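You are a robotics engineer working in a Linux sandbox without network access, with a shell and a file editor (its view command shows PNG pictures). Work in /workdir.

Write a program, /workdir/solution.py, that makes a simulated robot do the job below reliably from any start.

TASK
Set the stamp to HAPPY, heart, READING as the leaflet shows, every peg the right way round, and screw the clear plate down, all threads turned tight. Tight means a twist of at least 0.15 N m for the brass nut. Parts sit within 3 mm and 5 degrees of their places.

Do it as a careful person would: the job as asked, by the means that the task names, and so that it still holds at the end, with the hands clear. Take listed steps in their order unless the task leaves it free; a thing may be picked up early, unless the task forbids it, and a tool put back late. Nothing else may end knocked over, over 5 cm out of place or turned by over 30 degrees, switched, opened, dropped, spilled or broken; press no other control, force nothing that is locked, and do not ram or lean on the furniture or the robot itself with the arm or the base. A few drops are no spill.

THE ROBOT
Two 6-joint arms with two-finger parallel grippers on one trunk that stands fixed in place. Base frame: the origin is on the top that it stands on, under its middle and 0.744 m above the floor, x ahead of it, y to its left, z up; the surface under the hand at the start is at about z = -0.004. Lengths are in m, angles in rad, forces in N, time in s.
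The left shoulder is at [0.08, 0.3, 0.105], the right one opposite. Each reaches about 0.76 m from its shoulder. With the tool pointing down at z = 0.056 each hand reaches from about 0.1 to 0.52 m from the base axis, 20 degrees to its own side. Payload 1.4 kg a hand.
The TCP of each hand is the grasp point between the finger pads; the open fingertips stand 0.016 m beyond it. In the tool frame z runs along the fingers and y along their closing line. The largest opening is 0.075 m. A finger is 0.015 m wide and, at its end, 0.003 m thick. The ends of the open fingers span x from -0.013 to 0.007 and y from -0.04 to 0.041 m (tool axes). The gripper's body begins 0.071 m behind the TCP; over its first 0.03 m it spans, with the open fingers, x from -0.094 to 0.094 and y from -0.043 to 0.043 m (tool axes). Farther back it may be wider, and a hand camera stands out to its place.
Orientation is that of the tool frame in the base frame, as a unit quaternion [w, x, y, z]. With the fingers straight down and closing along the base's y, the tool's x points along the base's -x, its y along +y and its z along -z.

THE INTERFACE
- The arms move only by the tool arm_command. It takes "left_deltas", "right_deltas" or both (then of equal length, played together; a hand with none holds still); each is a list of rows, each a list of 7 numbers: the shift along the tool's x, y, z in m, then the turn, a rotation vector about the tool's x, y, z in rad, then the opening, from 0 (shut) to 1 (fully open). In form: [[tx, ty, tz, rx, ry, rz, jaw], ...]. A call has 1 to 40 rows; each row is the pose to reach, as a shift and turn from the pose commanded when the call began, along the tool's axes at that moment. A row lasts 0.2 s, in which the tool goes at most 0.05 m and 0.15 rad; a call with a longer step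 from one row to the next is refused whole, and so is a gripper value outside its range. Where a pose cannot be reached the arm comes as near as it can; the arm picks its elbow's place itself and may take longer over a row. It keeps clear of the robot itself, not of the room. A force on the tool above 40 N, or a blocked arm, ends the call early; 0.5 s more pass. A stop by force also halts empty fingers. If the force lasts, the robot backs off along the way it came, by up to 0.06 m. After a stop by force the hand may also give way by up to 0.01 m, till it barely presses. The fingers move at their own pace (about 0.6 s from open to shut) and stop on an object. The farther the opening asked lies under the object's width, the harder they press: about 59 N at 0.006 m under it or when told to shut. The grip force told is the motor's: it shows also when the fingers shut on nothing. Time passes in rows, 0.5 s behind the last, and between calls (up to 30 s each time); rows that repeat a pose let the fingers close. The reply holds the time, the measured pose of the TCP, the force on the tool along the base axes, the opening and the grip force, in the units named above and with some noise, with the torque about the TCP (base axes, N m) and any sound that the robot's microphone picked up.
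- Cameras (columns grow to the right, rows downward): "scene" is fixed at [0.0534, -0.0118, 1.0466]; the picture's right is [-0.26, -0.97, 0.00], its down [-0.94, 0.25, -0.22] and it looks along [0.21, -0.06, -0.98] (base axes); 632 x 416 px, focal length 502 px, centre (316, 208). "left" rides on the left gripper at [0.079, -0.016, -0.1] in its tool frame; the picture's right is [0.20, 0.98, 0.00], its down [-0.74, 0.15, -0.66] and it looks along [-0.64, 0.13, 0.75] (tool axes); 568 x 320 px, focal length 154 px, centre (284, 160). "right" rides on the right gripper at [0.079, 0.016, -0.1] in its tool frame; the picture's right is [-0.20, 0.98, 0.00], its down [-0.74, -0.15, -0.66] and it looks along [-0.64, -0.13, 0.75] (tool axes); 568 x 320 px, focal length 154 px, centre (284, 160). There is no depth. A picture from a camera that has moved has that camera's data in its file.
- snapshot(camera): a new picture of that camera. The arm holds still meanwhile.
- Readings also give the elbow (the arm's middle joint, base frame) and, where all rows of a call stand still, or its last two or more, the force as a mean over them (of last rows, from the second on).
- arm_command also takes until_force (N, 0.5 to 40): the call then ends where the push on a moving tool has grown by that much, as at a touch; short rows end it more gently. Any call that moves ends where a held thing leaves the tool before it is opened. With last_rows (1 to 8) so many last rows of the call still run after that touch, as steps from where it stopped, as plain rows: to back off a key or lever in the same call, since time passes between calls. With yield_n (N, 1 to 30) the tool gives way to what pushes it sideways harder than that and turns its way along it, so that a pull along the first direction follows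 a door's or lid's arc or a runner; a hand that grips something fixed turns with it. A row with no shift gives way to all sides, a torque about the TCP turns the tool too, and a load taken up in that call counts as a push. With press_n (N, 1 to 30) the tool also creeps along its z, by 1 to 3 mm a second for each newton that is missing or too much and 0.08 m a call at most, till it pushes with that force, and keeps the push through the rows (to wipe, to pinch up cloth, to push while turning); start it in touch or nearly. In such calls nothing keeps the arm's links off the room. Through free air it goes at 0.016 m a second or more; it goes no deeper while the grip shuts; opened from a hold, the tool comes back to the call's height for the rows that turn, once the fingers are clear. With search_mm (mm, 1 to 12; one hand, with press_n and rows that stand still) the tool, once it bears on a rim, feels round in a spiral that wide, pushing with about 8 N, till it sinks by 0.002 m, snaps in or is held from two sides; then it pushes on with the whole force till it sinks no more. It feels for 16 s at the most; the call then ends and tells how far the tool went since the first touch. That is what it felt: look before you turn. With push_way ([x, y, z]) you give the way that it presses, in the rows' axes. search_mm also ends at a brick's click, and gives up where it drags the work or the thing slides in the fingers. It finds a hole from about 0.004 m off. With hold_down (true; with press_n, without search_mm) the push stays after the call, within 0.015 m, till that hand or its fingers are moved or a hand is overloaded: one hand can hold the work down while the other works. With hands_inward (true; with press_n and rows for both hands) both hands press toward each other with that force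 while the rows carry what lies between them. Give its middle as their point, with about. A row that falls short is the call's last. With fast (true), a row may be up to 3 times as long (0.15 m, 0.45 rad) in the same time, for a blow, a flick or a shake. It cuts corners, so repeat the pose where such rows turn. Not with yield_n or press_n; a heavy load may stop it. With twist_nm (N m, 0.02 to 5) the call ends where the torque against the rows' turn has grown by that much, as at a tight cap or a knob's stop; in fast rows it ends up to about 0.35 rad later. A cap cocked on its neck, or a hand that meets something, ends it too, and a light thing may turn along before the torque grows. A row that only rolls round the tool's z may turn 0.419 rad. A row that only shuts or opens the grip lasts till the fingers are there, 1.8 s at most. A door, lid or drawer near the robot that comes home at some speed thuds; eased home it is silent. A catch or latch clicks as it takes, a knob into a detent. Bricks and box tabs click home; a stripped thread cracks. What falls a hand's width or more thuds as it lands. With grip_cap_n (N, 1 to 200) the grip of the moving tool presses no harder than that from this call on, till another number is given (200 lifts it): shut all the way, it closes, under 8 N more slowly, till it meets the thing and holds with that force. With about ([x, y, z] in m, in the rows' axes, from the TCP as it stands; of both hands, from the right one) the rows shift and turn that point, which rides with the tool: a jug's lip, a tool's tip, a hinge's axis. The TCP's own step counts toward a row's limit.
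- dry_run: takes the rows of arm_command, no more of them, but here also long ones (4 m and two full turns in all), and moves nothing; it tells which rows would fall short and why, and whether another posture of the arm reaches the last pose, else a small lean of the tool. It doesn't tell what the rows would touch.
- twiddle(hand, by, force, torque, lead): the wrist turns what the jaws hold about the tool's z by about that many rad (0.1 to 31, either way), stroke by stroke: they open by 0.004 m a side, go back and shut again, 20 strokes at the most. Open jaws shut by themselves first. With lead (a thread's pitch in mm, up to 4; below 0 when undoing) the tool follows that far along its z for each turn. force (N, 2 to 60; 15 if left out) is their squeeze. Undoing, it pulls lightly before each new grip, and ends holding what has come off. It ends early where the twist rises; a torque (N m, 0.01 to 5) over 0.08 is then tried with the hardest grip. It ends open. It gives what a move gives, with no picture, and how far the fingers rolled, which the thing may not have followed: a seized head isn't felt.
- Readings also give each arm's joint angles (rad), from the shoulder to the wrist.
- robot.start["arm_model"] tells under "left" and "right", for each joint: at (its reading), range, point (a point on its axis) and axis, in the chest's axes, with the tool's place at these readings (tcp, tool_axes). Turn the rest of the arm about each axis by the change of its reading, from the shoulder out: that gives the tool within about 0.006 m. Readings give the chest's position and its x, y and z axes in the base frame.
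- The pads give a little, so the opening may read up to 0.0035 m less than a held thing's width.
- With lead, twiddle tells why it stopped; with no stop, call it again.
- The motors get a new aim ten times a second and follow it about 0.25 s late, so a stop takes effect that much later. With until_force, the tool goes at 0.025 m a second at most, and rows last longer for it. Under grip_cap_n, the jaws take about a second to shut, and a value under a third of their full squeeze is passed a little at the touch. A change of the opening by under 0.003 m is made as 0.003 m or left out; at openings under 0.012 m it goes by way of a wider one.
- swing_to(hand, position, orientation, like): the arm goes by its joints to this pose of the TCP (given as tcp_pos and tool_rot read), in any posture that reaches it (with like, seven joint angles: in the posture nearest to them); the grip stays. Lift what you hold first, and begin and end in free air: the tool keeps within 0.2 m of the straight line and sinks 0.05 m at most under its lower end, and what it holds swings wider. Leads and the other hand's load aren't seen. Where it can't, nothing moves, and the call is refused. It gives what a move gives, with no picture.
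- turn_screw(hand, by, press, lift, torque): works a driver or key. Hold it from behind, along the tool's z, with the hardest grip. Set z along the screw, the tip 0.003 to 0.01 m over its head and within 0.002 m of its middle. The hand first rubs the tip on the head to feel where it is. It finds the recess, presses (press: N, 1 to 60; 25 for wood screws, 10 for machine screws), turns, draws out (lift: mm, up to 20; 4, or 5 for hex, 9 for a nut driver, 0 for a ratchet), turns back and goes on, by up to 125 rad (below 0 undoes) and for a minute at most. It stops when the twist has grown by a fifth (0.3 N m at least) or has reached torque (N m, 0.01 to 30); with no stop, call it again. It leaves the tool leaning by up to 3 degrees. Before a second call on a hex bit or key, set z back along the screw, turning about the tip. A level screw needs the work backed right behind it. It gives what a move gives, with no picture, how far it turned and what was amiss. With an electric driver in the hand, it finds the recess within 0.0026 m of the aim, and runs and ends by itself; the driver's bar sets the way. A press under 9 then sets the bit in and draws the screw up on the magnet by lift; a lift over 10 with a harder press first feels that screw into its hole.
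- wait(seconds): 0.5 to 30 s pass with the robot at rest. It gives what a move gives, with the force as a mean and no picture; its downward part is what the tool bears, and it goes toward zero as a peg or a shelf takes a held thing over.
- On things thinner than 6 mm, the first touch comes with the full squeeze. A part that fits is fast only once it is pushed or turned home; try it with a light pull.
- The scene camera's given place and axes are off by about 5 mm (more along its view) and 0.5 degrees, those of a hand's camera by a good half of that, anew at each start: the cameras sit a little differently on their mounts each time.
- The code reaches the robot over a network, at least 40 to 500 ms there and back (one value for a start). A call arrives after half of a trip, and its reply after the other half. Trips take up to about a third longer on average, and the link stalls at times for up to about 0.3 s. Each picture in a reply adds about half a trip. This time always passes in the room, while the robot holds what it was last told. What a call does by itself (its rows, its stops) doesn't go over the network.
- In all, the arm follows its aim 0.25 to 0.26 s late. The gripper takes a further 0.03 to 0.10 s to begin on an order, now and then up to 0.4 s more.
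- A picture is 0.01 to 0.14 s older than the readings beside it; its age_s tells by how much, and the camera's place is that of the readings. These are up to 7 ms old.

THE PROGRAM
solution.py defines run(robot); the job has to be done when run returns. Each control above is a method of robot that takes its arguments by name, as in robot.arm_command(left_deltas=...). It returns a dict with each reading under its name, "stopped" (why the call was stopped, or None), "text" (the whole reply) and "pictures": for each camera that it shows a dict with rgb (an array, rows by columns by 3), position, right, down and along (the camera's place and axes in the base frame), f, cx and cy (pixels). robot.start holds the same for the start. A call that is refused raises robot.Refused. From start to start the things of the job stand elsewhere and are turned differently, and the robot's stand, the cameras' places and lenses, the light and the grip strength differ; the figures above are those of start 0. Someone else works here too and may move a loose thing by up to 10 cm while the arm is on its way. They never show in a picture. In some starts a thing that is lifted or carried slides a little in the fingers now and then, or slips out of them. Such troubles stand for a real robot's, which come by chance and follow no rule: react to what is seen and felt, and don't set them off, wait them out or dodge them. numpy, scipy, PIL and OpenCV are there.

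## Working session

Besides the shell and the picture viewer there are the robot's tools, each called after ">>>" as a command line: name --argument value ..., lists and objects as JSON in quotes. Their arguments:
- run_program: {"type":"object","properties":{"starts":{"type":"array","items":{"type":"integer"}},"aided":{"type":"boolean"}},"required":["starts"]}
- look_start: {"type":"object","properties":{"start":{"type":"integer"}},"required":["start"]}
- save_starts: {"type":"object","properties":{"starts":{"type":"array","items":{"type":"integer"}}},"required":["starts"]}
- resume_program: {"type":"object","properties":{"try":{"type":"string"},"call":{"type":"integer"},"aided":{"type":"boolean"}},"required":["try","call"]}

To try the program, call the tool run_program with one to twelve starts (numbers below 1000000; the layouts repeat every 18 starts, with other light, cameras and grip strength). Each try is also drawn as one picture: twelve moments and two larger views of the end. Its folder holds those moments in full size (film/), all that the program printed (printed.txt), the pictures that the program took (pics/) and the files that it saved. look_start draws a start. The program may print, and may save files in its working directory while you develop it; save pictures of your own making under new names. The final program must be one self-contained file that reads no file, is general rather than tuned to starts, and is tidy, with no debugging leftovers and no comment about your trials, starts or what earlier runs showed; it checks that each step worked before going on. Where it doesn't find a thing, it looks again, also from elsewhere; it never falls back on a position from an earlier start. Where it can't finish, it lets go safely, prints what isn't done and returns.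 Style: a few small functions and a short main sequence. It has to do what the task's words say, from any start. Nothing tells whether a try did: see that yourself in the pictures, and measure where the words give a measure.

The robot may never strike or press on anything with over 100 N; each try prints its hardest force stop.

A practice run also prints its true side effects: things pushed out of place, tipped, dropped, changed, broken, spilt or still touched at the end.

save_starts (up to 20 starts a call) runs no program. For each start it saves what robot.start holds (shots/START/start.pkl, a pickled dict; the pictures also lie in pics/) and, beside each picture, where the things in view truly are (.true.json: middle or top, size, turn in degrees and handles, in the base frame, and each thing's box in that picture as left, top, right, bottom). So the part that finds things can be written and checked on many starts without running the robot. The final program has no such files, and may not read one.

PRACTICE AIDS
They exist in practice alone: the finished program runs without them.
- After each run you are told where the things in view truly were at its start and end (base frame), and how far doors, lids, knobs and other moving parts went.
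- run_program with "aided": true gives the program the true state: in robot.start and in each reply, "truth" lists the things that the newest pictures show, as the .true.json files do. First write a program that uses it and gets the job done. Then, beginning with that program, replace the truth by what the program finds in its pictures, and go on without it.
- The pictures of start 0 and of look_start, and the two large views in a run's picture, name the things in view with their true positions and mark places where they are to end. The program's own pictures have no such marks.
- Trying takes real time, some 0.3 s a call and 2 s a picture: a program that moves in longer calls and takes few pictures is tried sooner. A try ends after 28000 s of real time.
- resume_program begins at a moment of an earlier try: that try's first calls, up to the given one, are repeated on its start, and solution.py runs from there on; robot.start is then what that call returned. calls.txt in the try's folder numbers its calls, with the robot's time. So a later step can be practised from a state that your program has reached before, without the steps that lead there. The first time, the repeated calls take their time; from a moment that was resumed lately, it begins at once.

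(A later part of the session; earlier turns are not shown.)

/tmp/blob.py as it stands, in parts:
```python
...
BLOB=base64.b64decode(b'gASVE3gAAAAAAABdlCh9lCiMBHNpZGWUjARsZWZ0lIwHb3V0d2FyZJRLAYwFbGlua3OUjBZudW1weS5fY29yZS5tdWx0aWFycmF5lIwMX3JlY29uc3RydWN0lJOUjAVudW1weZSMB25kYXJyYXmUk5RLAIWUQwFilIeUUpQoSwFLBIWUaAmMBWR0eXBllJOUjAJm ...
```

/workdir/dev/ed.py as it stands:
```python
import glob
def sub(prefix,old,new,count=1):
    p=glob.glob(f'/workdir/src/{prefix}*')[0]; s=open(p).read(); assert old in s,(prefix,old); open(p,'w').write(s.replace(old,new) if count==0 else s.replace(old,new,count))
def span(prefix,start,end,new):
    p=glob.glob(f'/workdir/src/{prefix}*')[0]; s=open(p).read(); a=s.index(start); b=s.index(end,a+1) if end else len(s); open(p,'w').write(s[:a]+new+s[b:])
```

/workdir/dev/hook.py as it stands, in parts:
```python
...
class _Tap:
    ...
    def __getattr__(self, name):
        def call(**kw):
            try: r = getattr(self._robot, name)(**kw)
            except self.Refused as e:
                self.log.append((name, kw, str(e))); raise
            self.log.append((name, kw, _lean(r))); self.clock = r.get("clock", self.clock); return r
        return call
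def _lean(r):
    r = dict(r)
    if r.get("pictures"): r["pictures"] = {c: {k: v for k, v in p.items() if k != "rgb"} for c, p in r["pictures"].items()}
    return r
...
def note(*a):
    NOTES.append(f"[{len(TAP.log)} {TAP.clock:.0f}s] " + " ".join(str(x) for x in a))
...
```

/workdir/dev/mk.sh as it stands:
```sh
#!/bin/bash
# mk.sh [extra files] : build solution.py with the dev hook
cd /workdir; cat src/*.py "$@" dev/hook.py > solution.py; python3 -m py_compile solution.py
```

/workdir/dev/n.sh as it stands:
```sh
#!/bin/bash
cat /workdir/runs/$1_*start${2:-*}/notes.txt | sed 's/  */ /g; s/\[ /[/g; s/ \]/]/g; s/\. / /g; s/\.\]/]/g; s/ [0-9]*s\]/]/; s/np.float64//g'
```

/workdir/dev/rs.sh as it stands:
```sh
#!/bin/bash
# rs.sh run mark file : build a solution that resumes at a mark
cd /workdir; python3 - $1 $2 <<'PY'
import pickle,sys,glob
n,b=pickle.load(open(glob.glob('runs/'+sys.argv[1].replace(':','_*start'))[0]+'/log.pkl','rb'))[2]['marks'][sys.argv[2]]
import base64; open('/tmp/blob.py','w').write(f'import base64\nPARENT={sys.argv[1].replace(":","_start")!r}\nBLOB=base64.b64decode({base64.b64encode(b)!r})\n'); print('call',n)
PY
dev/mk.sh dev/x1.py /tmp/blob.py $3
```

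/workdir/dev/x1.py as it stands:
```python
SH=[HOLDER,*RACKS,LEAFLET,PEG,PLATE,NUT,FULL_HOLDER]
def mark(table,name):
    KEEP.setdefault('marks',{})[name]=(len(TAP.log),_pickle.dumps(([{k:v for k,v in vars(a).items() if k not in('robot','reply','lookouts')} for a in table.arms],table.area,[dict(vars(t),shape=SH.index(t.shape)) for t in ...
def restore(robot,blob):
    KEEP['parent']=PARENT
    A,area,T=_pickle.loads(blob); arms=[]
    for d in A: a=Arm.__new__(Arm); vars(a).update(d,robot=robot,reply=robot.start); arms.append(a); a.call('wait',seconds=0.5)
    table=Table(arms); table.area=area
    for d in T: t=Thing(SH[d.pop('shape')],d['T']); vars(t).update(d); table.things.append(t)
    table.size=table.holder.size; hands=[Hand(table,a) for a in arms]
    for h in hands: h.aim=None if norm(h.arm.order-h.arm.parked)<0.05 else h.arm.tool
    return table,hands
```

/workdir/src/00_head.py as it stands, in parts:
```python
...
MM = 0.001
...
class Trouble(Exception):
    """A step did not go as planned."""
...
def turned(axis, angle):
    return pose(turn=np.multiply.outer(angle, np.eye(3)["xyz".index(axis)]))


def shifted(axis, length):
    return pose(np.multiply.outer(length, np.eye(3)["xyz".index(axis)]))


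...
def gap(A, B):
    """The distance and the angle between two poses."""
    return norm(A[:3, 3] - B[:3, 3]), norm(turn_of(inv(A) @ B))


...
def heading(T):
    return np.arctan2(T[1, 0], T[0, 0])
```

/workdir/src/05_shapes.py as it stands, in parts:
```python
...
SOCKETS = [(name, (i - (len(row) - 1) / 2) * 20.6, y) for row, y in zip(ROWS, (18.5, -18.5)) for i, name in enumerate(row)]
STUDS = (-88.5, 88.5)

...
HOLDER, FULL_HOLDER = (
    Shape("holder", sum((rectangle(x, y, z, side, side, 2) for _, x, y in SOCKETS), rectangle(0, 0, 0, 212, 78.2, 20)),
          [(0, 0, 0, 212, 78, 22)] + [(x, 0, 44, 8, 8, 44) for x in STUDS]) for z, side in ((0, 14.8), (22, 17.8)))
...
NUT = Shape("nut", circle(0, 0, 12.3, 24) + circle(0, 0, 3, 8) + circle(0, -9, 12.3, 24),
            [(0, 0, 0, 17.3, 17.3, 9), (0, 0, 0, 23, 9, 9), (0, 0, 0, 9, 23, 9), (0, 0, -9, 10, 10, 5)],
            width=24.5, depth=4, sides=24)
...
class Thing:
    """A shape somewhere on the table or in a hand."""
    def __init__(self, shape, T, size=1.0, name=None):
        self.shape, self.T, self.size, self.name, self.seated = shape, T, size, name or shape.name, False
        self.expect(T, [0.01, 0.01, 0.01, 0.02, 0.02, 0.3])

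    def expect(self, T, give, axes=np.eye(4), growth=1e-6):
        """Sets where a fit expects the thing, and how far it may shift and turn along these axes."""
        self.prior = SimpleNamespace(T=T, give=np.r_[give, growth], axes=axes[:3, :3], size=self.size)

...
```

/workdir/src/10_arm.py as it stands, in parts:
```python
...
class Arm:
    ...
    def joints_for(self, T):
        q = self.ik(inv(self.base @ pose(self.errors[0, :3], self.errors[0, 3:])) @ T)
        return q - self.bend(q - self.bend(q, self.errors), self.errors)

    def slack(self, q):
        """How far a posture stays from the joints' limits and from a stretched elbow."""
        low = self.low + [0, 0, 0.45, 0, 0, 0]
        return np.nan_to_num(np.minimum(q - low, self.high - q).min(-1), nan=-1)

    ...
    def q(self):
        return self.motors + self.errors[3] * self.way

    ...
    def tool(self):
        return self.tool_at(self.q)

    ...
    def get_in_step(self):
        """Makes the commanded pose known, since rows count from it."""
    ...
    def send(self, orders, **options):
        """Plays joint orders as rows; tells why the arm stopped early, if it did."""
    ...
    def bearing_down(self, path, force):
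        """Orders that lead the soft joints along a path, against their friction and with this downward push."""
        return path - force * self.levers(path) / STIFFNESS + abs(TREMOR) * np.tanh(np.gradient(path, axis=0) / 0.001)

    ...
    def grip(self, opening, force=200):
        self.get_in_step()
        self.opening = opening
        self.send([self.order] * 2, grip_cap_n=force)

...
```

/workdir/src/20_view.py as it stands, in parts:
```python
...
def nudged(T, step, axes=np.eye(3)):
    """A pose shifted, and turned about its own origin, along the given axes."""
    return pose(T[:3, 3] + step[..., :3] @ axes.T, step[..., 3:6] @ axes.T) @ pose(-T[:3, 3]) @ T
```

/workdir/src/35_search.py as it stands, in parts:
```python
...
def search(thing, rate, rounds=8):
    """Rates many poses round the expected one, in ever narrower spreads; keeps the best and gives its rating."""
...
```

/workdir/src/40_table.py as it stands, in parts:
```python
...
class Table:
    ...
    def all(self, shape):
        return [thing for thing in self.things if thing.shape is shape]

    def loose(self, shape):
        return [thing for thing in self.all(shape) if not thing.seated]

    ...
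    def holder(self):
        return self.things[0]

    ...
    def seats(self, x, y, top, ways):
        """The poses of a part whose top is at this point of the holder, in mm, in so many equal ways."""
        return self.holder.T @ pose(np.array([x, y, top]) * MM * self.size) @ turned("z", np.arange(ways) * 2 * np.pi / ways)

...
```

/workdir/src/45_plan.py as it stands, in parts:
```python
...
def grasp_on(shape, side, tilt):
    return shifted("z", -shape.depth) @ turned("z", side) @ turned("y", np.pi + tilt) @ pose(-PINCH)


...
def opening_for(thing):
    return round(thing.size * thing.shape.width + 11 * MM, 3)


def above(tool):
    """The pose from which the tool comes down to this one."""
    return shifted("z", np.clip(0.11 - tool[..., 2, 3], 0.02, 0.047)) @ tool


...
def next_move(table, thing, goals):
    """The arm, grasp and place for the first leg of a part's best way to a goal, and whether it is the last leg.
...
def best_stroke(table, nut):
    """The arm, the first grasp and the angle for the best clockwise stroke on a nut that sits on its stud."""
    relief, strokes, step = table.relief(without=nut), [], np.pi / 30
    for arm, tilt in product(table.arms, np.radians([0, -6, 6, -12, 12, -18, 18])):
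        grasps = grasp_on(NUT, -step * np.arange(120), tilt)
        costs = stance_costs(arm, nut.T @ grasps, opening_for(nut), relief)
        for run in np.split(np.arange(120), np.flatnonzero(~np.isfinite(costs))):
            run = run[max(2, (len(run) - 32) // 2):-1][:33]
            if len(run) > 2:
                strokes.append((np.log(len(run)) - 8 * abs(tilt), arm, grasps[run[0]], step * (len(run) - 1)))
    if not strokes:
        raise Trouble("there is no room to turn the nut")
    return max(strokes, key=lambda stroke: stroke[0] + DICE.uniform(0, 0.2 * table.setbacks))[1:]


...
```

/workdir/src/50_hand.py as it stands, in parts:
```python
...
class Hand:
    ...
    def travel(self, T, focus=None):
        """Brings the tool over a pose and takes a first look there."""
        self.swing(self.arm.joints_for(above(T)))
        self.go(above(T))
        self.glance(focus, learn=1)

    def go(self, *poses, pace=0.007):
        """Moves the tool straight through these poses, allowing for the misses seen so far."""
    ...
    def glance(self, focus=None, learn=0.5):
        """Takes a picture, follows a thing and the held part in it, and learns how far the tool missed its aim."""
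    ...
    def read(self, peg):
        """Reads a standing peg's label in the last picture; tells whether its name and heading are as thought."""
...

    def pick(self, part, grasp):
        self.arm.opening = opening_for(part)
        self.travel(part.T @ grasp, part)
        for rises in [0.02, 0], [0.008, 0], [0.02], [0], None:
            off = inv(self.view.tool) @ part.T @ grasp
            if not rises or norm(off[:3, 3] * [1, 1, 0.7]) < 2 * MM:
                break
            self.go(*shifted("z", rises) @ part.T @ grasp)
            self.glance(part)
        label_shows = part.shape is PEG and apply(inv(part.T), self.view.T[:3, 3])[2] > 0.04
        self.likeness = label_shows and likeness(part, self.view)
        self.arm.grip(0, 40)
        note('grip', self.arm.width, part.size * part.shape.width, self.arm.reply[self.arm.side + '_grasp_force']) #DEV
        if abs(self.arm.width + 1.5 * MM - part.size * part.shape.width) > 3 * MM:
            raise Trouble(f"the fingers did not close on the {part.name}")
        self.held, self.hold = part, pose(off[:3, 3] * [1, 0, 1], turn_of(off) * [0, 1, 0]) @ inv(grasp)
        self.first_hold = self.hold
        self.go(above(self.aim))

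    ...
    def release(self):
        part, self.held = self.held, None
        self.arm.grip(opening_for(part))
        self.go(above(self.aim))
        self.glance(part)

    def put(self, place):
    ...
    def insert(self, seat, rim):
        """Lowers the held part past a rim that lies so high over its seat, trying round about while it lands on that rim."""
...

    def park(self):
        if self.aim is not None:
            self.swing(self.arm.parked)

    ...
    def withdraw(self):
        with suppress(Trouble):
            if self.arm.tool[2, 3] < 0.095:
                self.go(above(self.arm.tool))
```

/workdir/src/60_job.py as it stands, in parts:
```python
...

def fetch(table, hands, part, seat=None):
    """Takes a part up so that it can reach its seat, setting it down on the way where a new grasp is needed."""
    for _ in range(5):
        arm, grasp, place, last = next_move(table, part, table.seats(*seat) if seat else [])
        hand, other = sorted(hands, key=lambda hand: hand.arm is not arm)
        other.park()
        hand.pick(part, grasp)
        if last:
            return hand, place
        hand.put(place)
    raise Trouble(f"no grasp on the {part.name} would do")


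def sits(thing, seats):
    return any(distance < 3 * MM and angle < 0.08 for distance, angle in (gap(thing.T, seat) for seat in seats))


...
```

View /workdir/v/a.png

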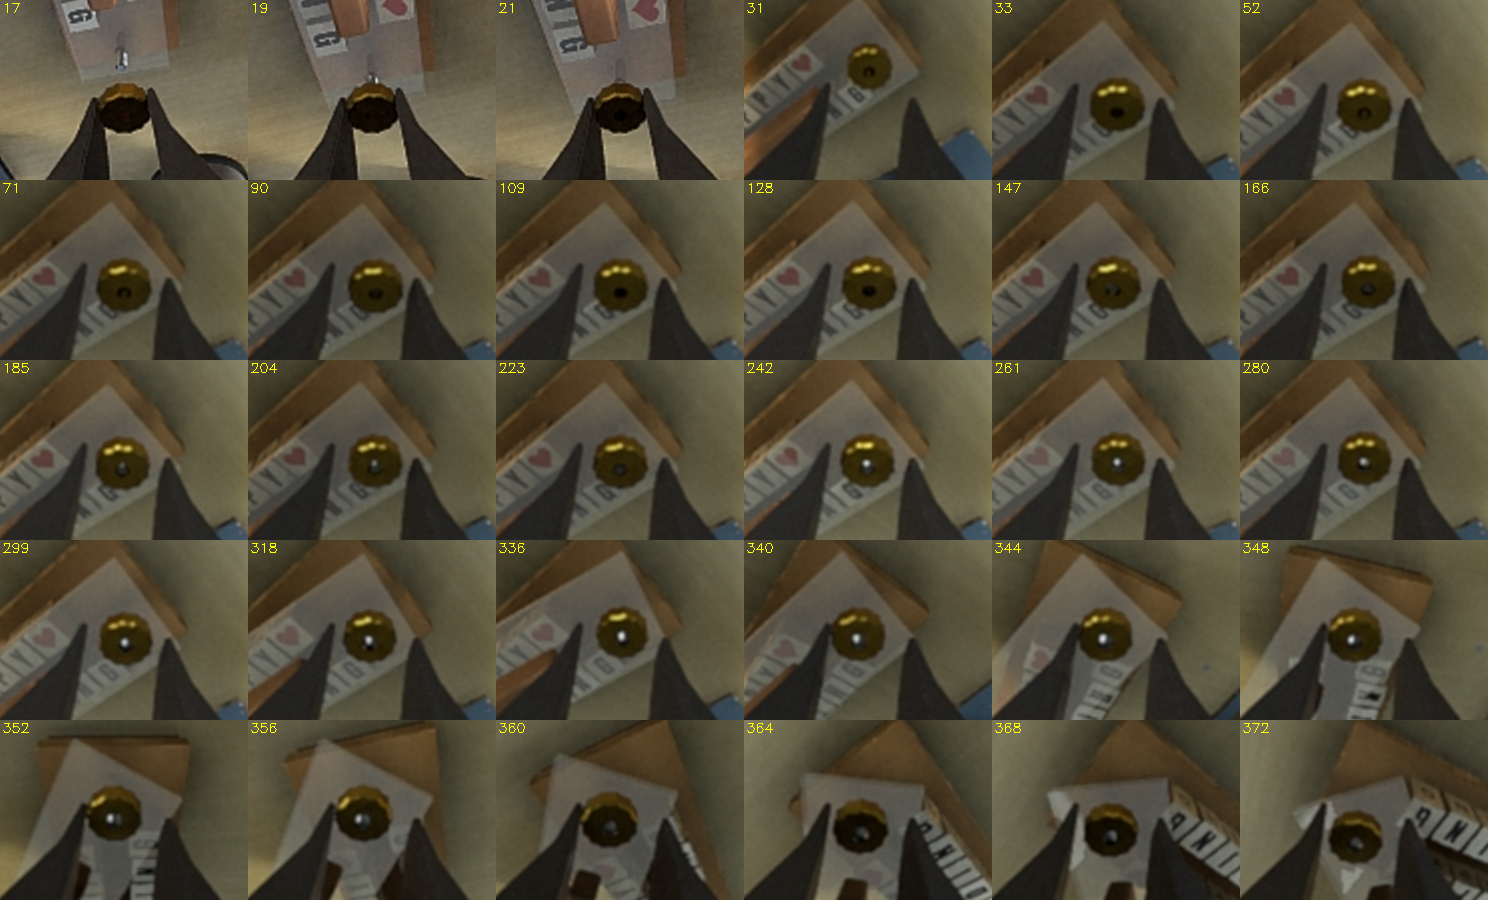

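```bash
cd /workdir/dev && cat > x3.py <<'E'
def extra(r): return [l for l in r['text'].split('\n') if l[:4] not in ('left', 'righ', 'ches','cloc')]
def screw(table,hands,nut,by,tests=()):
    H=table.holder
    a,grasp,angle=best_stroke(table,nut); print(a.side,round(angle,1),by)
    hand,other=sorted(hands,key=lambda hand: hand.arm is not a); other.park()
    way=np.sign(by)
    if by<0: grasp=turned('z',-angle)@grasp
    a.opening=opening_for(nut); hand.travel(nut.T@grasp,H); H0=H.T.copy()
    def show(w,learn=0):
        print(w,a.reply[a.side+'_force'],a.twist,round((a.order-a.motors)[5]*1000),*extra(a.reply),end=' '); hand.glance(H,learn)
        D=inv(nut.T)@hand.view.tool@inv(grasp)
        print((D[:3,3]*1000).round(1),round(np.degrees(heading(D)),1),'H',((H.T-H0)[:2,3]*1000).round(1),np.degrees(heading(inv(H0)@H.T)).round(1))
    path=lambda A:a.joints_for(np.array([nudged(T,hand.bias) for T in nut.T@turned('z',-A)@grasp]))
    left=abs(by)*2*np.pi
    while left>0.2:
        hand.go(shifted('z',0.002)@nut.T@grasp); hand.glance(H); a.grip(0,40)
        A=way*np.arange(0,min(angle,left),0.06); q=path(A); orders=a.bearing_down(q,6); left-=abs(A[-1])
        a.send(np.linspace(a.order,orders[0],4)); tw=[]
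        for i in range(1,len(A),6):
            stopped=a.send(orders[i:i+6],twist_nm=0.1 if by>0 else 0.5); tw.append(round(100*a.twist))
            if stopped or a.twist>0.17: break
        else:
            print(round(abs(by)-left/2/np.pi,1),*tw)
            a.send(np.linspace(a.order,q[-1],4)); a.grip(opening_for(nut))
            hand.go(*(shifted('z',0.008)@nut.T@turned('z',-np.linspace(A[-1],0,20))@grasp))
            continue
        show(tw)
        for press,limit in tests:
            a.in_step=False; a.get_in_step()
            at=-heading(inv(nut.T)@a.tool@inv(grasp)); q=path(at+np.arange(0,0.2,0.012)); orders=a.bearing_down(q,press)
            if a.slack(q).min()<0.01: break
            a.send(np.linspace(a.order,orders[0],5)); t0=a.twist
            a.send(orders[1:],twist_nm=limit); show((press,limit,t0))
        a.in_step=False; a.grip(opening_for(nut)); break
    hand.go(above(a.tool))
def run(robot):
    table,hands=restore(robot,BLOB); table.holder.shape=FULL_HOLDER
    A,B=table.all(NUT)
    for nut,x in (A,88.5),(B,-88.5):
        hand,seat=fetch(table,hands,nut,(x,0,44,24))
        hand.insert(seat,14*MM*table.size)
        nut.seated=True; hand.held=None; hand.arm.grip(opening_for(nut)); hand.go(above(hand.aim))
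    screw(table,hands,B,3.5)
    screw(table,hands,A,8)
    screw(table,hands,A,-0.4)
    mark(table,'nuts')
    screw(table,hands,B,4,[(6,.1),(6,.15),(12,.2),(12,.25),(12,.3),(6,.3)])
    screw(table,hands,A,1,[(6,.1),(6,.15),(12,.2),(12,.25),(12,.3),(6,.3),(6,.4),(12,.5)])
E
cd ..; dev/rs.sh 017:1 plate dev/x3.py
```

```text
call 582
```

>>> resume_program --try "017_start1" --call 582

```text
start 1: the program ran to its end; ended at 2854 s after 588 calls; force stops 0; side effects: none; picture: runs/025_start1/film.png
truly, at the start (base frame, m): stamp holder middle [0.286, 0.042, 0.025], turned 180.0 degrees; letter a peg middle [0.347, 0.283, 0.02], turned -89.0 degrees; letter a peg middle [0.348, 0.244, 0.02], turned -89.0 degrees; letter d peg middle [0.304, 0.282, 0.02], turned -89.0 degrees; letter e peg middle [0.336, 0.145, 0.002], turned 113.0 degrees; letter g peg middle [0.306, 0.204, 0.02], turned -89.0 degrees; letter h peg middle [0.261, 0.281, 0.02], turned -89.0 degrees; letter i peg middle [0.181, 0.207, 0.014], turned -88.0 degrees; letter n peg middle [0.385, -0.131, 0.014], turned -76.0 degrees; letter p peg middle [0.381, -0.298, 0.02], turned -77.0 degrees; letter p peg middle [0.318, -0.178, 0.02], turned -88.0 degrees; letter r peg middle [0.319, -0.217, 0.02], turned -88.0 degrees; letter y peg middle [0.24, -0.255, 0.02], turned -125.0 degrees; heart peg middle [0.224, -0.212, 0.02], turned 25.0 degrees; press plate middle [0.418, 0.31, 0.014], turned -95.0 degrees; brass nut middle [0.238, -0.352, 0.006], turned -119.0 degrees
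truly, at the end (base frame, m): stamp holder middle [0.285, 0.043, 0.025], turned 179.0 degrees; letter g peg middle [0.226, 0.061, 0.016], turned 178.0 degrees; letter n peg middle [0.246, 0.06, 0.016], turned -1.0 degrees; letter p peg middle [0.275, 0.025, 0.016], turned 180.0 degrees; letter r peg middle [0.344, 0.06, 0.016], turned 180.0 degrees; letter y peg middle [0.256, 0.026, 0.016], turned 179.0 degrees; heart peg middle [0.236, 0.026, 0.016], turned 179.0 degrees; press plate middle [0.285, 0.043, 0.051], turned 179.0 degrees; brass nut middle [0.201, 0.044, 0.049], turned 80.0 degrees; brass nut middle [0.37, 0.042, 0.049], turned -90.0 degrees; letter k peg middle [0.263, 0.203, 0.02], turned -89.0 degrees; tea towel middle [0.361, -0.598, 0.01], its own corners [[0.247, -0.648, -0.006], [0.332, -0.593, -0.006], [0.443, -0.654, -0.006], [0.326, -0.497, -0.006]], 24% lying open; letter b peg middle [0.349, 0.204, 0.02], turned -89.0 degrees; letter u peg middle [0.274, -0.179, 0.02], turned -88.0 degrees; letter board middle [0.309, 0.287, 0.002], turned -89.0 degrees; letter s peg middle [0.32, -0.257, 0.02], turned -88.0 degrees
 6 5 3 8 1 7 6 3 -1 5
3.2 6 7 3 1 1 6 5 5 7 7
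3.5 5 10 4 7 1 4
left 3.4 8
0.5 4 8 7 2 3 4 1 5 2 7
1.1 8 7 5 2 5 8 8 1 1 5
1.6 7 8 2 5 6 5 2 2 8 4
2.1 3 0 6 5 6 2 6 6 5 4
2.6 5 10 4 2 6 3 5 4 6 2
3.2 1 6 2 8 4 7 6 5 9 2
3.7 7 2 5 1 8 6 4 4 4 5
4.2 7 7 7 1 2 0 3 6 8 2
4.7 1 3 5 2 6 8 9 6 1 5
5.3 7 3 0 2 4 6 -1 3 7 0
[8, 4, 9, 13, 0] [-0.1, 0.4, 1.0] 0.0 135 stopped in row 5 (left hand): the torque grew by the amount asked; the commanded pose is now the measured one [ 0.9  1.4 -1.9] -93.8 H [2.6 1.9] 1.5
left 3.4 -0.4
0.4 -9 -5 -9 -7 -3 -9 1
left 3.4 4
0.5 4 4 7 5 6 4 -3 2 10 5
1.1 4 2 4 4 6 3 3 5 4 7
1.6 4 7 5 5 1 3 5 8 3 4
[7, 8, 5, 4, 8, 5] [0.7, -1.3, 0.9] 0.05 39 stopped in row 6 (left hand): the torque grew by the amount asked; the commanded pose is now the measured one [-0.3  0.3  3.3] -121.6 H [ 1.7 -0.7] -0.5
(6, 0.1, 0.08) [0.5, -0.4, 0.0] 0.02 183 stopped in row 4 (left hand): the torque grew by the amount asked; the commanded pose is now the measured one [-0.2 -0.   2.7] -122.0 H [ 1.6 -0.8] -0.6
(6, 0.15, 0.05) [0.2, -0.8, 0.1] 0.0 74 stopped in row 14 (left hand): the torque grew by the amount asked; the commanded pose is now the measured one [-0.3 -0.   3.3] -129.0 H [ 1.4 -0.6] -0.8
(12, 0.2, 0.05) [-1.1, -0.2, 10.9] 0.14 36 [ 0.2 -0.   2.4] -138.5 H [ 1.1 -0.4] -0.9
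(12, 0.25, 0.01) [2.5, -3.8, 12.9] 0.08 17 [ 0.5 -0.1  0.9] -149.5 H [ 1.  -0.2] -1.0
(12, 0.3, 0.02) [-0.5, -0.3, 10.6] 0.17 35 [ 0.6 -0.5 -0.6] -159.2 H [ 0.9 -0. ] -1.2
(6, 0.3, 0.06) [0.6, -2.0, 6.1] 0.24 47 [ 0.7 -0.9 -0.8] -167.8 H [0.7 0.2] -1.5
left 3.4 1
[-3] [0.7, -1.1, -0.7] -0.03 322 stopped in row 2 (left hand): the torque grew by the amount asked; the commanded pose is now the measured one [ 0.1 -0.2  2.6] -1.8 H [0.2 0.3] 0.2
(6, 0.1, 0.06) [0.6, -0.3, 0.7] -0.01 178 stopped in row 4 (left hand): the torque grew by the amount asked; the commanded pose is now the measured one [ 0.1 -0.1  2.6] -2.9 H [0.2 0.8] 0.4
(6, 0.15, 0.05) [-1.1, 1.9, 7.2] 0.12 15 [0.4 0.  3.2] -12.3 H [0.2 0.6] 0.1
(12, 0.2, 0.05) [-1.4, 0.9, 10.5] 0.09 19 [-1.7 -0.1  0.8] -23.0 H [0.2 0.4] -0.1
(12, 0.25, 0.09) [-1.5, 1.4, 11.8] 0.11 25 [-1.1  0.9 -0.6] -32.3 H [0.3 1. ] -0.1
(12, 0.3, 0.08) [-1.9, 0.0, 11.6] 0.14 31 [-1.6  0.7 -0.2] -41.6 H [0.3 0.6] -0.2
(6, 0.3, 0.1) [-1.0, 3.2, 6.0] 0.21 29 [ 0.1  1.3 -0.9] -50.5 H [0.3 0.8] -0.1
(6, 0.4, 0.11) [0.0, 1.2, 5.9] 0.19 33 [-0.1  1.5 -2.1] -59.4 H [0.4 0.7] -0.3
(12, 0.5, 0.08) [-0.4, 0.1, 12.7] 0.21 36 [ 0.2  0.9 -1.2] -68.4 H [0.3 0.2] -0.3
```

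```bash
cd /workdir/dev && python3 - <<'E'
from ed import *
sub('05','STUDS = (-88.5, 88.5)','STUDS, THREAD_START, THREAD_TURNS = (-88.5, 88.5), 49, 5\nSNUG, TIGHT = 0.15, 0.32')
sub('05','''        self.shape, self.T, self.size, self.name, self.seated = shape, T, size, name or shape.name, False
''','''        self.shape, self.T, self.size, self.name = shape, T, size, name or shape.name
        self.seated, self.turns = False, 0
''')
sub('50','''    def park(self):''','''    def stroke(self, nut, grasp, angle, twist):
        """Grips a nut and turns it clockwise while bearing down on it; tells whether it came to resist with this twist."""
        arm, angles = self.arm, np.arange(0, angle, 0.06)
        self.close_on(nut, 200)
        path = arm.joints_for(np.array([nudged(T, self.bias) for T in nut.T @ turned("z", -angles) @ grasp]))
        orders, row, twists = arm.bearing_down(path, 7), 0, [0, 0]
        stopped = arm.send(np.linspace(arm.order, orders[0], 4))
        while not stopped and row < len(path) - 1 and min(twists[-2:]) < twist:
            last = min(row + (7 if twists[-1] < 0.1 else 2), len(path) - 1)
            stopped, row = arm.send([*orders[row + 1:last], *[orders[last]] * 3], twist_nm=0.45), last
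            twists.append(arm.twist)
            if twists[-1] > 0.13: note('  tw', row, arm.twist, round((arm.order - arm.motors)[5] * 1000), arm.reply[arm.side + '_force'], arm.width) #DEV
        nut.turns += angles[row] / (2 * np.pi)
        note('STROKE', round(nut.turns, 2), *[round(100 * t) for t in twists[2:]], stopped or '') #DEV
        if stopped:
            raise Trouble("a nut jammed")
        arm.send(np.linspace(arm.order, arm.motors, 4))
        arm.grip(opening_for(nut))
        self.go(*shifted("z", 6 * MM) @ nut.T @ turned("z", -angles[row::-2]) @ grasp)
        return min(twists[-2:]) >= twist

    def park(self):''')
span('50','''        self.arm.grip(0, 40)''','''        self.held, self.hold = part''','''        self.close_on(part, 40)
''')
sub('50','''    def pick(self''','''    def close_on(self, part, force):
        self.arm.grip(0, force)
        note('grip', self.arm.width, part.size * part.shape.width, self.arm.reply[self.arm.side + '_grasp_force']) #DEV
        if abs(self.arm.width + 1.5 * MM - part.size * part.shape.width) > 3 * MM:
            raise Trouble(f"the fingers did not close on the {part.name}")

    def pick(self''')
span('60','def fetch','def sits','''def take_over(hands, arm):
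    """The hand of this arm, with the other one out of its way."""
    hand, other = sorted(hands, key=lambda hand: hand.arm is not arm)
    other.park()
    return hand


def fetch(table, hands, part, seat=None):
    """Takes a part up so that it can reach its seat, setting it down on the way where a new grasp is needed."""
    for _ in range(5):
        arm, grasp, place, last = next_move(table, part, table.seats(*seat) if seat else [])
        hand = take_over(hands, arm)
        hand.pick(part, grasp)
        if last:
            return hand, place
        hand.put(place)
    raise Trouble(f"no grasp on the {part.name} would do")


''')
sub('60','def run(robot)','''def set_nut(table, hands, x):
    """The nut on a stud; it is brought there if there is none yet."""
    for nut in table.all(NUT):
        if nut.seated and gap(nut.T, table.seats(x, 0, THREAD_START, 1)[0])[0] < 0.02:
            return nut
    for nut in table.loose(NUT):
        hand, seat = fetch(table, hands, nut, (x, 0, THREAD_START, 24))
        hand.insert(seat, 9 * MM * table.size)
        hand.release()
        note('nut off', ((nut.T - seat)[:3, 3] * 1000).round(1)) #DEV
        nut.seated = True
        return nut
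    raise Trouble("a nut was not found")


def screw(table, hands, x, turns, twist):
    """Turns the nut on a stud until it has made so many turns in all, or resists with this twist; tells whether it does."""
    nut, hand = set_nut(table, hands, x), None
    while nut.turns < turns - 0.05:
        nut.T = table.seats(x, 0, THREAD_START - min(nut.turns, THREAD_TURNS), 1)[0]
        if not hand:
            arm, grasp, angle = best_stroke(table, nut)
            hand, arm.opening = take_over(hands, arm), opening_for(nut)
            hand.travel(nut.T @ grasp, table.holder)
        hand.go(nut.T @ grasp)
        hand.glance(table.holder)
        t = Thing(NUT, nut.T, nut.size); t.expect(nut.T, [2e-4, 2e-4, 3e-3, 1e-3, 1e-3, 1e-3]); s = search(t, partial(agreement, t, [hand.view], [])); note('nut height', round(s, 2), ((t.T - nut.T)[:3, 3] * 1000).round(1)) #DEV
        if hand.stroke(nut, grasp, min(angle, (turns - nut.turns) * 2 * np.pi), twist):
            hand.withdraw()
            return True
    if hand:
        hand.withdraw()
    return False


def set_nuts(table, hands):
    """Runs both nuts down before either is tightened, since one alone would lever the plate up."""
    first, second = STUDS
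    screw(table, hands, first, THREAD_TURNS - 1.5, SNUG)
    screw(table, hands, second, THREAD_TURNS - 0.5, SNUG)
    for x, twist in (first, SNUG), (second, TIGHT), (first, TIGHT), (second, TIGHT - 0.04):
        if not screw(table, hands, x, THREAD_TURNS + 2 + table.setbacks, twist):
            raise Trouble("a nut did not get tight")


def run(robot)''')
sub('45','grasps = grasp_on(NUT, -step * np.arange(120), tilt)','grasps = shifted("z", 2 * MM) @ grasp_on(NUT, -step * np.arange(120), tilt)')
E
cat > x3.py <<'E'
def run(robot):
    table,hands=restore(robot,BLOB); table.holder.shape=FULL_HOLDER
    set_nuts(table,hands); H0=table.holder.T
    for tw in .4,.5,.6,.7:
        note('TEST',tw); screw(table,hands,STUDS[1],set_nut(table,hands,STUDS[1]).turns+0.15,tw)
E
cat >> hook.py <<'E'
E
python3 - <<'E'
s=open('/workdir/dev/hook.py').read()
s=s.replace('''self.log.append((name, kw, _lean(r))); self.clock''','''self.log.append((name, kw, _lean(r)))
            for l in r.get("text", "").split("\\n"):
                if l[:4] not in ("left", "righ", "ches", "cloc", "pict", "") and name != "snapshot": note("TEXT", l[:150])
            self.clock''')
open('/workdir/dev/hook.py','w').write(s)
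E
cd ..; dev/rs.sh 017:1 plate dev/x3.py
```

```text
call 582
```

>>> resume_program --try "017_start1" --call 582

```text
start 1: the program ran to its end; ended at 2757 s after 453 calls; force stops 0; side effects: none; picture: runs/026_start1/film.png
truly, at the start (base frame, m): stamp holder middle [0.286, 0.042, 0.025], turned 180.0 degrees; letter a peg middle [0.347, 0.283, 0.02], turned -89.0 degrees; letter a peg middle [0.348, 0.244, 0.02], turned -89.0 degrees; letter d peg middle [0.304, 0.282, 0.02], turned -89.0 degrees; letter e peg middle [0.336, 0.145, 0.002], turned 113.0 degrees; letter g peg middle [0.306, 0.204, 0.02], turned -89.0 degrees; letter h peg middle [0.261, 0.281, 0.02], turned -89.0 degrees; letter i peg middle [0.181, 0.207, 0.014], turned -88.0 degrees; letter n peg middle [0.385, -0.131, 0.014], turned -76.0 degrees; letter p peg middle [0.381, -0.298, 0.02], turned -77.0 degrees; letter p peg middle [0.318, -0.178, 0.02], turned -88.0 degrees; letter r peg middle [0.319, -0.217, 0.02], turned -88.0 degrees; letter y peg middle [0.24, -0.255, 0.02], turned -125.0 degrees; heart peg middle [0.224, -0.212, 0.02], turned 25.0 degrees; press plate middle [0.418, 0.31, 0.014], turned -95.0 degrees; brass nut middle [0.238, -0.352, 0.006], turned -119.0 degrees
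truly, at the end (base frame, m): stamp holder middle [0.28, 0.014, 0.025], turned 159.0 degrees; letter a peg middle [0.301, -0.013, 0.015], turned 158.0 degrees; letter g peg middle [0.232, 0.052, 0.016], turned 158.0 degrees; letter h peg middle [0.319, -0.02, 0.015], turned 158.0 degrees; letter n peg middle [0.251, 0.045, 0.016], turned -21.0 degrees; letter p peg middle [0.265, 0.001, 0.016], turned 159.0 degrees; letter p peg middle [0.283, -0.006, 0.016], turned 158.0 degrees; letter y peg middle [0.247, 0.008, 0.016], turned 159.0 degrees; heart peg middle [0.228, 0.015, 0.016], turned 159.0 degrees; press plate middle [0.281, 0.014, 0.051], turned 158.0 degrees; brass nut middle [0.359, -0.017, 0.049], turned -28.0 degrees; brass nut middle [0.202, 0.045, 0.049], turned 108.0 degrees; letter k peg middle [0.263, 0.203, 0.02], turned -89.0 degrees; tea towel middle [0.361, -0.598, 0.01], its own corners [[0.247, -0.648, -0.006], [0.332, -0.593, -0.006], [0.443, -0.654, -0.006], [0.326, -0.497, -0.006]], 24% lying open; letter b peg middle [0.349, 0.204, 0.02], turned -89.0 degrees; letter u peg middle [0.274, -0.179, 0.02], turned -88.0 degrees
Traceback (most recent call last):
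  File "solution.py", line 1678, in run
    try: _run(TAP)
         ~~~~^^^^^
  File "solution.py", line 1646, in run
    set_nuts(table,hands); H0=table.holder.T
    ~~~~~~~~^^^^^^^^^^^^^
  File "solution.py", line 1606, in set_nuts
    if not screw(table, hands, x, THREAD_TURNS + 2 + table.setbacks, twist):
           ~~~~~^^^^^^^^^^^^^^^^^^^^^^^^^^^^^^^^^^^^^^^^^^^^^^^^^^^^^^^^^^^
  File "solution.py", line 1590, in screw
    hand.glance(table.holder)
    ~~~~~~~~~~~^^^^^^^^^^^^^^
  File "solution.py", line 1319, in glance
    if not focus or self.see(focus) < 1.5 * MM:
                    ~~~~~~~~^^^^^^^
  File "solution.py", line 1370, in see
    raise Trouble(f"the {thing.name} is no longer where it was")
<run_path>.Trouble: the holder is no longer where it was
```

```bash
cd /workdir/dev; ./n.sh 026 | grep -v -e miss -e grip -e 'see hol' -e held | cut -c1-110
```

```text
[2] plan nut right cost 0.17 tilt 12.0 True
[8] see nut [0.79, 0.76] [0 0] 0.0
[10] see nut [0.69, 0.64] [-0 -0.1] 0.0
[20] PECK nut 0 [0.8 1.7] -0.4 [0.9 -0 -0.1] [-3.3, -3.6, -1.1]
[24] PECK nut 1 [0.7 2.1] -0.0 [0.8 -0.3 0.1] [-1.6, -1.5, 1.4]
[28] PECK nut 2 [0.1 -0.5] -5.9 [-0.1 0.2 -0.1] [-0.1, -0.9, 1.1]
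[32] see nut [0.7, 0.67] [-0.3 0.2] 0.0
[32] nut off [-0.7 0.7 0.2]
[40] nut height 0.67 [-0 0.1 -0.8]
[50] STROKE 0.53 3 7 8 5 2 5 5 5 
[57] nut height 0.62 [0.2 -0 -0.9]
[67] STROKE 1.05 5 4 4 7 6 3 2 4 
[74] nut height 0.66 [0 -0 -1.2]
[84] STROKE 1.58 5 1 6 5 4 0 3 3 
[91] nut height 0.66 [0.2 0.1 -0.5]
[101] STROKE 2.1 -1 3 2 6 6 4 3 0 
[108] nut height 0.65 [0.2 0 -0.6]
[118] STROKE 2.63 4 4 4 6 7 4 0 5 
[125] nut height 0.6 [0.1 0.1 -0.5]
[135] STROKE 3.15 7 3 6 1 4 3 0 -1 
[142] nut height 0.58 [0.3 -0.1 -1]
[150] STROKE 3.5 3 4 4 5 7 0 
[155] plan nut right cost 0.0 tilt 0.0 True
[161] see nut [0.71, 0.67] [0 0.2] 0.0
[163] see nut [0.63, 0.59] [0.1 0.2] 0.0
[173] PECK nut 0 [0.1 -0.4] -7.8 [0.4 0.4 0.2] [0.3, -0.4, -1.1]
[177] see nut [0.6, 0.57] [-0.2 -0.2] 0.0
[177] nut off [-0.3 0.2 -0]
[185] nut height 0.65 [-0.1 0 -0.6]
[195] STROKE 0.53 0 7 1 1 5 3 8 1 
[202] nut height 0.55 [-0.2 0.2 0]
[212] STROKE 1.05 6 8 2 2 7 3 8 4 
[219] nut height 0.58 [-0 -0 -1.2]
[229] STROKE 1.58 6 1 5 2 6 2 1 3 
[236] nut height 0.63 [-0.2 0.2 0.3]
[246] STROKE 2.1 5 2 5 2 -2 5 2 3 
[253] nut height 0.6 [-0.3 0.3 -0.3]
[263] STROKE 2.63 4 3 2 1 3 4 8 9 
[270] nut height 0.63 [-0.2 0.1 -0.5]
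[280] STROKE 3.15 3 2 5 4 8 7 7 2 
[287] nut height 0.63 [-0.2 0.1 -1.4]
[297] STROKE 3.68 3 2 6 2 3 1 -2 0 
[304] nut height 0.62 [-0.1 0.1 -1.2]
[314] STROKE 4.2 2 0 4 2 6 3 -2 4 
[321] nut height 0.63 [-0 0 -1.9]
[328] STROKE 4.5 5 5 4 4 6 
[339] nut height 0.58 [0.4 -0.1 -1.2]
[349] STROKE 4.02 4 4 5 5 5 7 7 8 
[356] nut height 0.6 [0.3 -0.1 -1.3]
[366] STROKE 4.55 4 2 0 3 5 5 4 7 
[373] nut height 0.56 [0.3 -0.1 -1.6]
[383] STROKE 5.07 2 2 6 -1 3 2 -3 -3 
[390] nut height 0.57 [0.3 -0.1 -2.1]
[400] STROKE 5.6 7 5 7 3 2 2 9 11 
[407] nut height 0.53 [0.1 -0.1 -2]
[410] tw 7 0.15 34 [-2.1, 0.5, 7.6] 0.0231
[411] tw 9 0.23 37 [-1.1, -0.1, 6.7] 0.0231
[411] STROKE 5.68 15 23 
[421] nut height 0.62 [-0.2 0.3 -0.2]
[425] tw 14 0.15 19 [0.2, 1.8, 5.4] 0.0227
[427] tw 18 0.15 27 [-1.7, 2.4, 5.1] 0.0227
[428] tw 20 0.16 28 [-1.1, 3.1, 5.5] 0.0227
[429] tw 22 0.18 27 [-2.2, 2.4, 5.7] 0.0227
[430] tw 24 0.18 28 [-1.2, 1.2, 5.8] 0.0227
[431] tw 26 0.16 29 [-1.7, 0.7, 4.8] 0.0227
[432] tw 28 0.17 32 [0.1, -0.2, 7.3] 0.0227
[433] tw 30 0.16 30 [0.1, -0.7, 6.2] 0.0227
[434] tw 32 0.22 34 [-0.7, -0.1, 6.0] 0.0227
[435] tw 34 0.19 34 [1.0, 0.0, 6.7] 0.0227
[436] tw 36 0.22 39 [-0.7, 0.4, 6.6] 0.0229
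[437] tw 38 0.23 36 [0.4, 0.2, 4.9] 0.0229
[438] tw 40 0.22 41 [-0.2, -0.3, 4.4] 0.0229
[439] tw 42 0.23 38 [0.4, -0.8, 4.9] 0.0229
[440] tw 44 0.18 39 [1.6, -1.2, 6.2] 0.0229
[441] tw 46 0.23 39 [-0.7, 0.2, 5.4] 0.0229
[442] tw 48 0.22 44 [0.4, -0.7, 5.4] 0.0229
[443] tw 50 0.18 33 [2.1, -1.2, 4.1] 0.0229
[444] tw 52 0.17 38 [0.5, -1.3, 5.2] 0.0229
[445] tw 54 0.18 34 [0.7, -0.7, 4.6] 0.0229
[446] tw 55 0.18 38 [0.7, 0.1, 4.3] 0.0229
[446] STROKE 5.02 7 15 10 15 16 18 18 16 17 16 22 19 22 23 22 23 18 23 22 18 17 18 18 
[453] cpu 15
```

```bash
cd /workdir/dev && python3 - <<'E'
from ed import *
sub('05','\nSNUG, TIGHT = 0.15, 0.32','')
sub('05','self.seated, self.turns = False, 0','self.seated, self.turns, self.twists = False, 0, [0.05] * 3')
span('50','    def stroke(','    def park(','''    def stroke(self, nut, grasp, angle, press, twist):
        """Turns a nut clockwise, pressing so that the holder stays put; tells whether it came to resist with this twist."""
        arm, angles = self.arm, np.arange(0, angle, 0.06)
        self.close_on(nut, 200)
        path = arm.joints_for(np.array([nudged(T, self.bias) for T in nut.T @ turned("z", -angles) @ grasp]))
        orders, friction = arm.bearing_down(path, press), np.median(nut.twists[:40])
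        stopped, row, felt = arm.send(np.linspace(arm.order, orders[0], 6)[1:]), 0, [0, 0]
        while not stopped and row < len(path) - 1 and min(felt[-2:]) < twist:
            last = min(row + (7 if felt[-1] < 0.05 and angle > 0.5 else 2), len(path) - 1)
            stopped, row = arm.send(orders[row + 1:last + 1], twist_nm=twist + 0.25), last
            nut.twists.append(arm.twist)
            felt.append(arm.twist - friction)
            if felt[-1] > 0.08: note('  tw', row, arm.twist, round((arm.order - arm.motors)[5] * 1000), arm.reply[arm.side + '_force'], arm.width) #DEV
        nut.turns += angles[row] / (2 * np.pi)
        note('STROKE', round(nut.turns, 2), round(friction, 2), ':', *[round(100 * t) for t in felt[2:]], stopped or '') #DEV
        if stopped and "torque" not in stopped:
            raise Trouble(f"turning a nut was stopped: {stopped}")
        if not stopped:
            arm.send(np.linspace(arm.order, arm.motors, 6)[1:])
        self.glance(self.table.holder, 0); t = Thing(NUT, nut.T, nut.size); t.expect(nut.T, [2e-4, 2e-4, 3e-3, 1e-3, 1e-3, 1e-3]); search(t, partial(agreement, t, [self.view], [])); note('   crept', round((t.T @ grasp - self.view.tool)[2, 3] * 1000, 1), 'H', round(np.degrees(heading(self.table.holder.T)), 1)) #DEV
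        arm.grip(opening_for(nut))
        self.go(*shifted("z", 6 * MM) @ nut.T @ turned("z", -angles[row::-2]) @ grasp)
        return bool(stopped) or min(felt[-2:]) >= twist

''')
span('60','def screw(','def run(','''def screw(table, hands, x, turns, longest, press, twist):
    """Turns the nut on a stud until it has made so many turns in all, or resists with this twist; tells whether it does."""
    nut, resists = set_nut(table, hands, x), False
    if nut.turns > turns - 0.05:
        return False
    arm, grasp, angle = best_stroke(table, nut)
    hand, arm.opening = take_over(hands, arm), opening_for(nut)
    hand.travel(nut.T @ grasp, table.holder)
    while nut.turns < turns - 0.05 and not resists:
        nut.T = table.seats(x, 0, THREAD_START - min(nut.turns, THREAD_TURNS), 1)[0]
        hand.go(nut.T @ grasp)
        hand.glance(table.holder)
        t = Thing(NUT, nut.T, nut.size); t.expect(nut.T, [2e-4, 2e-4, 3e-3, 1e-3, 1e-3, 1e-3]); s = search(t, partial(agreement, t, [hand.view], [])); note('nut height', round(s, 2), ((t.T - nut.T)[:3, 3] * 1000).round(1)) #DEV
        resists = hand.stroke(nut, grasp, min(angle, longest, (turns - nut.turns) * 2 * np.pi), press, twist)
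    hand.withdraw()
    return resists


def set_nuts(table, hands):
    """Runs both nuts down before either is tightened, since one alone would lever the plate up."""
    for x in STUDS:
        screw(table, hands, x, THREAD_TURNS - 1.7, longest=4, press=6, twist=0.08)
    for x in reversed(STUDS):
        screw(table, hands, x, THREAD_TURNS + 1, longest=1.6, press=13, twist=0.08)
    for x in STUDS:
        if not screw(table, hands, x, THREAD_TURNS + 1.5 + table.setbacks, longest=0.4, press=22, twist=0.22):
            raise Trouble("a nut did not get tight")


''')
sub('05','49, 5','48.5, 5.5')
sub('60','''        nut.seated = True
        return nut''','''        nut.T, nut.seated = table.seats(x, 0, THREAD_START, 1)[0], True
        return nut''')
E
cat > x3.py <<'E'
def run(robot):
    table,hands=restore(robot,BLOB); table.holder.shape=FULL_HOLDER
    set_nuts(table,hands); H0=table.holder.T
    for tw in .22,.3,.4,.5,.6:
        note('TEST',tw); screw(table,hands,STUDS[0],set_nut(table,hands,STUDS[0]).turns+0.2,.4,28,tw)
E
cd ..; dev/rs.sh 017:1 plate dev/x3.py
```

```text
call 582
```

>>> resume_program --try "017_start1" --call 582

```text
start 1: the program ran to its end; ended at 3375 s after 894 calls; force stops 0; side effects: none; picture: runs/027_start1/film.png
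truly, at the start (base frame, m): stamp holder middle [0.286, 0.042, 0.025], turned 180.0 degrees; letter a peg middle [0.347, 0.283, 0.02], turned -89.0 degrees; letter a peg middle [0.348, 0.244, 0.02], turned -89.0 degrees; letter d peg middle [0.304, 0.282, 0.02], turned -89.0 degrees; letter e peg middle [0.336, 0.145, 0.002], turned 113.0 degrees; letter g peg middle [0.306, 0.204, 0.02], turned -89.0 degrees; letter h peg middle [0.261, 0.281, 0.02], turned -89.0 degrees; letter i peg middle [0.181, 0.207, 0.014], turned -88.0 degrees; letter n peg middle [0.385, -0.131, 0.014], turned -76.0 degrees; letter p peg middle [0.381, -0.298, 0.02], turned -77.0 degrees; letter p peg middle [0.318, -0.178, 0.02], turned -88.0 degrees; letter r peg middle [0.319, -0.217, 0.02], turned -88.0 degrees; letter y peg middle [0.24, -0.255, 0.02], turned -125.0 degrees; heart peg middle [0.224, -0.212, 0.02], turned 25.0 degrees; press plate middle [0.418, 0.31, 0.014], turned -95.0 degrees; brass nut middle [0.238, -0.352, 0.006], turned -119.0 degrees
truly, at the end (base frame, m): stamp holder middle [0.293, 0.05, 0.025], turned 170.0 degrees; letter a peg middle [0.319, 0.028, 0.016], turned 170.0 degrees; letter a peg middle [0.316, 0.064, 0.016], turned 170.0 degrees; letter d peg middle [0.297, 0.067, 0.016], turned 170.0 degrees; letter e peg middle [0.335, 0.06, 0.016], turned 170.0 degrees; letter g peg middle [0.239, 0.078, 0.016], turned 169.0 degrees; letter h peg middle [0.339, 0.024, 0.016], turned 170.0 degrees; letter i peg middle [0.277, 0.071, 0.016], turned -10.0 degrees; letter n peg middle [0.258, 0.074, 0.016], turned -10.0 degrees; letter p peg middle [0.281, 0.035, 0.015], turned 170.0 degrees; letter p peg middle [0.3, 0.031, 0.016], turned 170.0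 degrees; letter r peg middle [0.355, 0.057, 0.016], turned 170.0 degrees; letter y peg middle [0.261, 0.038, 0.015], turned 170.0 degrees; heart peg middle [0.242, 0.042, 0.015], turned 170.0 degrees; press plate middle [0.293, 0.049, 0.051], turned 170.0 degrees; brass nut middle [0.376, 0.035, 0.049], turned 139.0 degrees
Traceback (most recent call last):
  File "solution.py", line 1679, in run
    try: _run(TAP)
         ~~~~^^^^^
  File "solution.py", line 1647, in run
    set_nuts(table,hands); H0=table.holder.T
    ~~~~~~~~^^^^^^^^^^^^^
  File "solution.py", line 1608, in set_nuts
    raise Trouble("a nut did not get tight")
<run_path>.Trouble: a nut did not get tight
```

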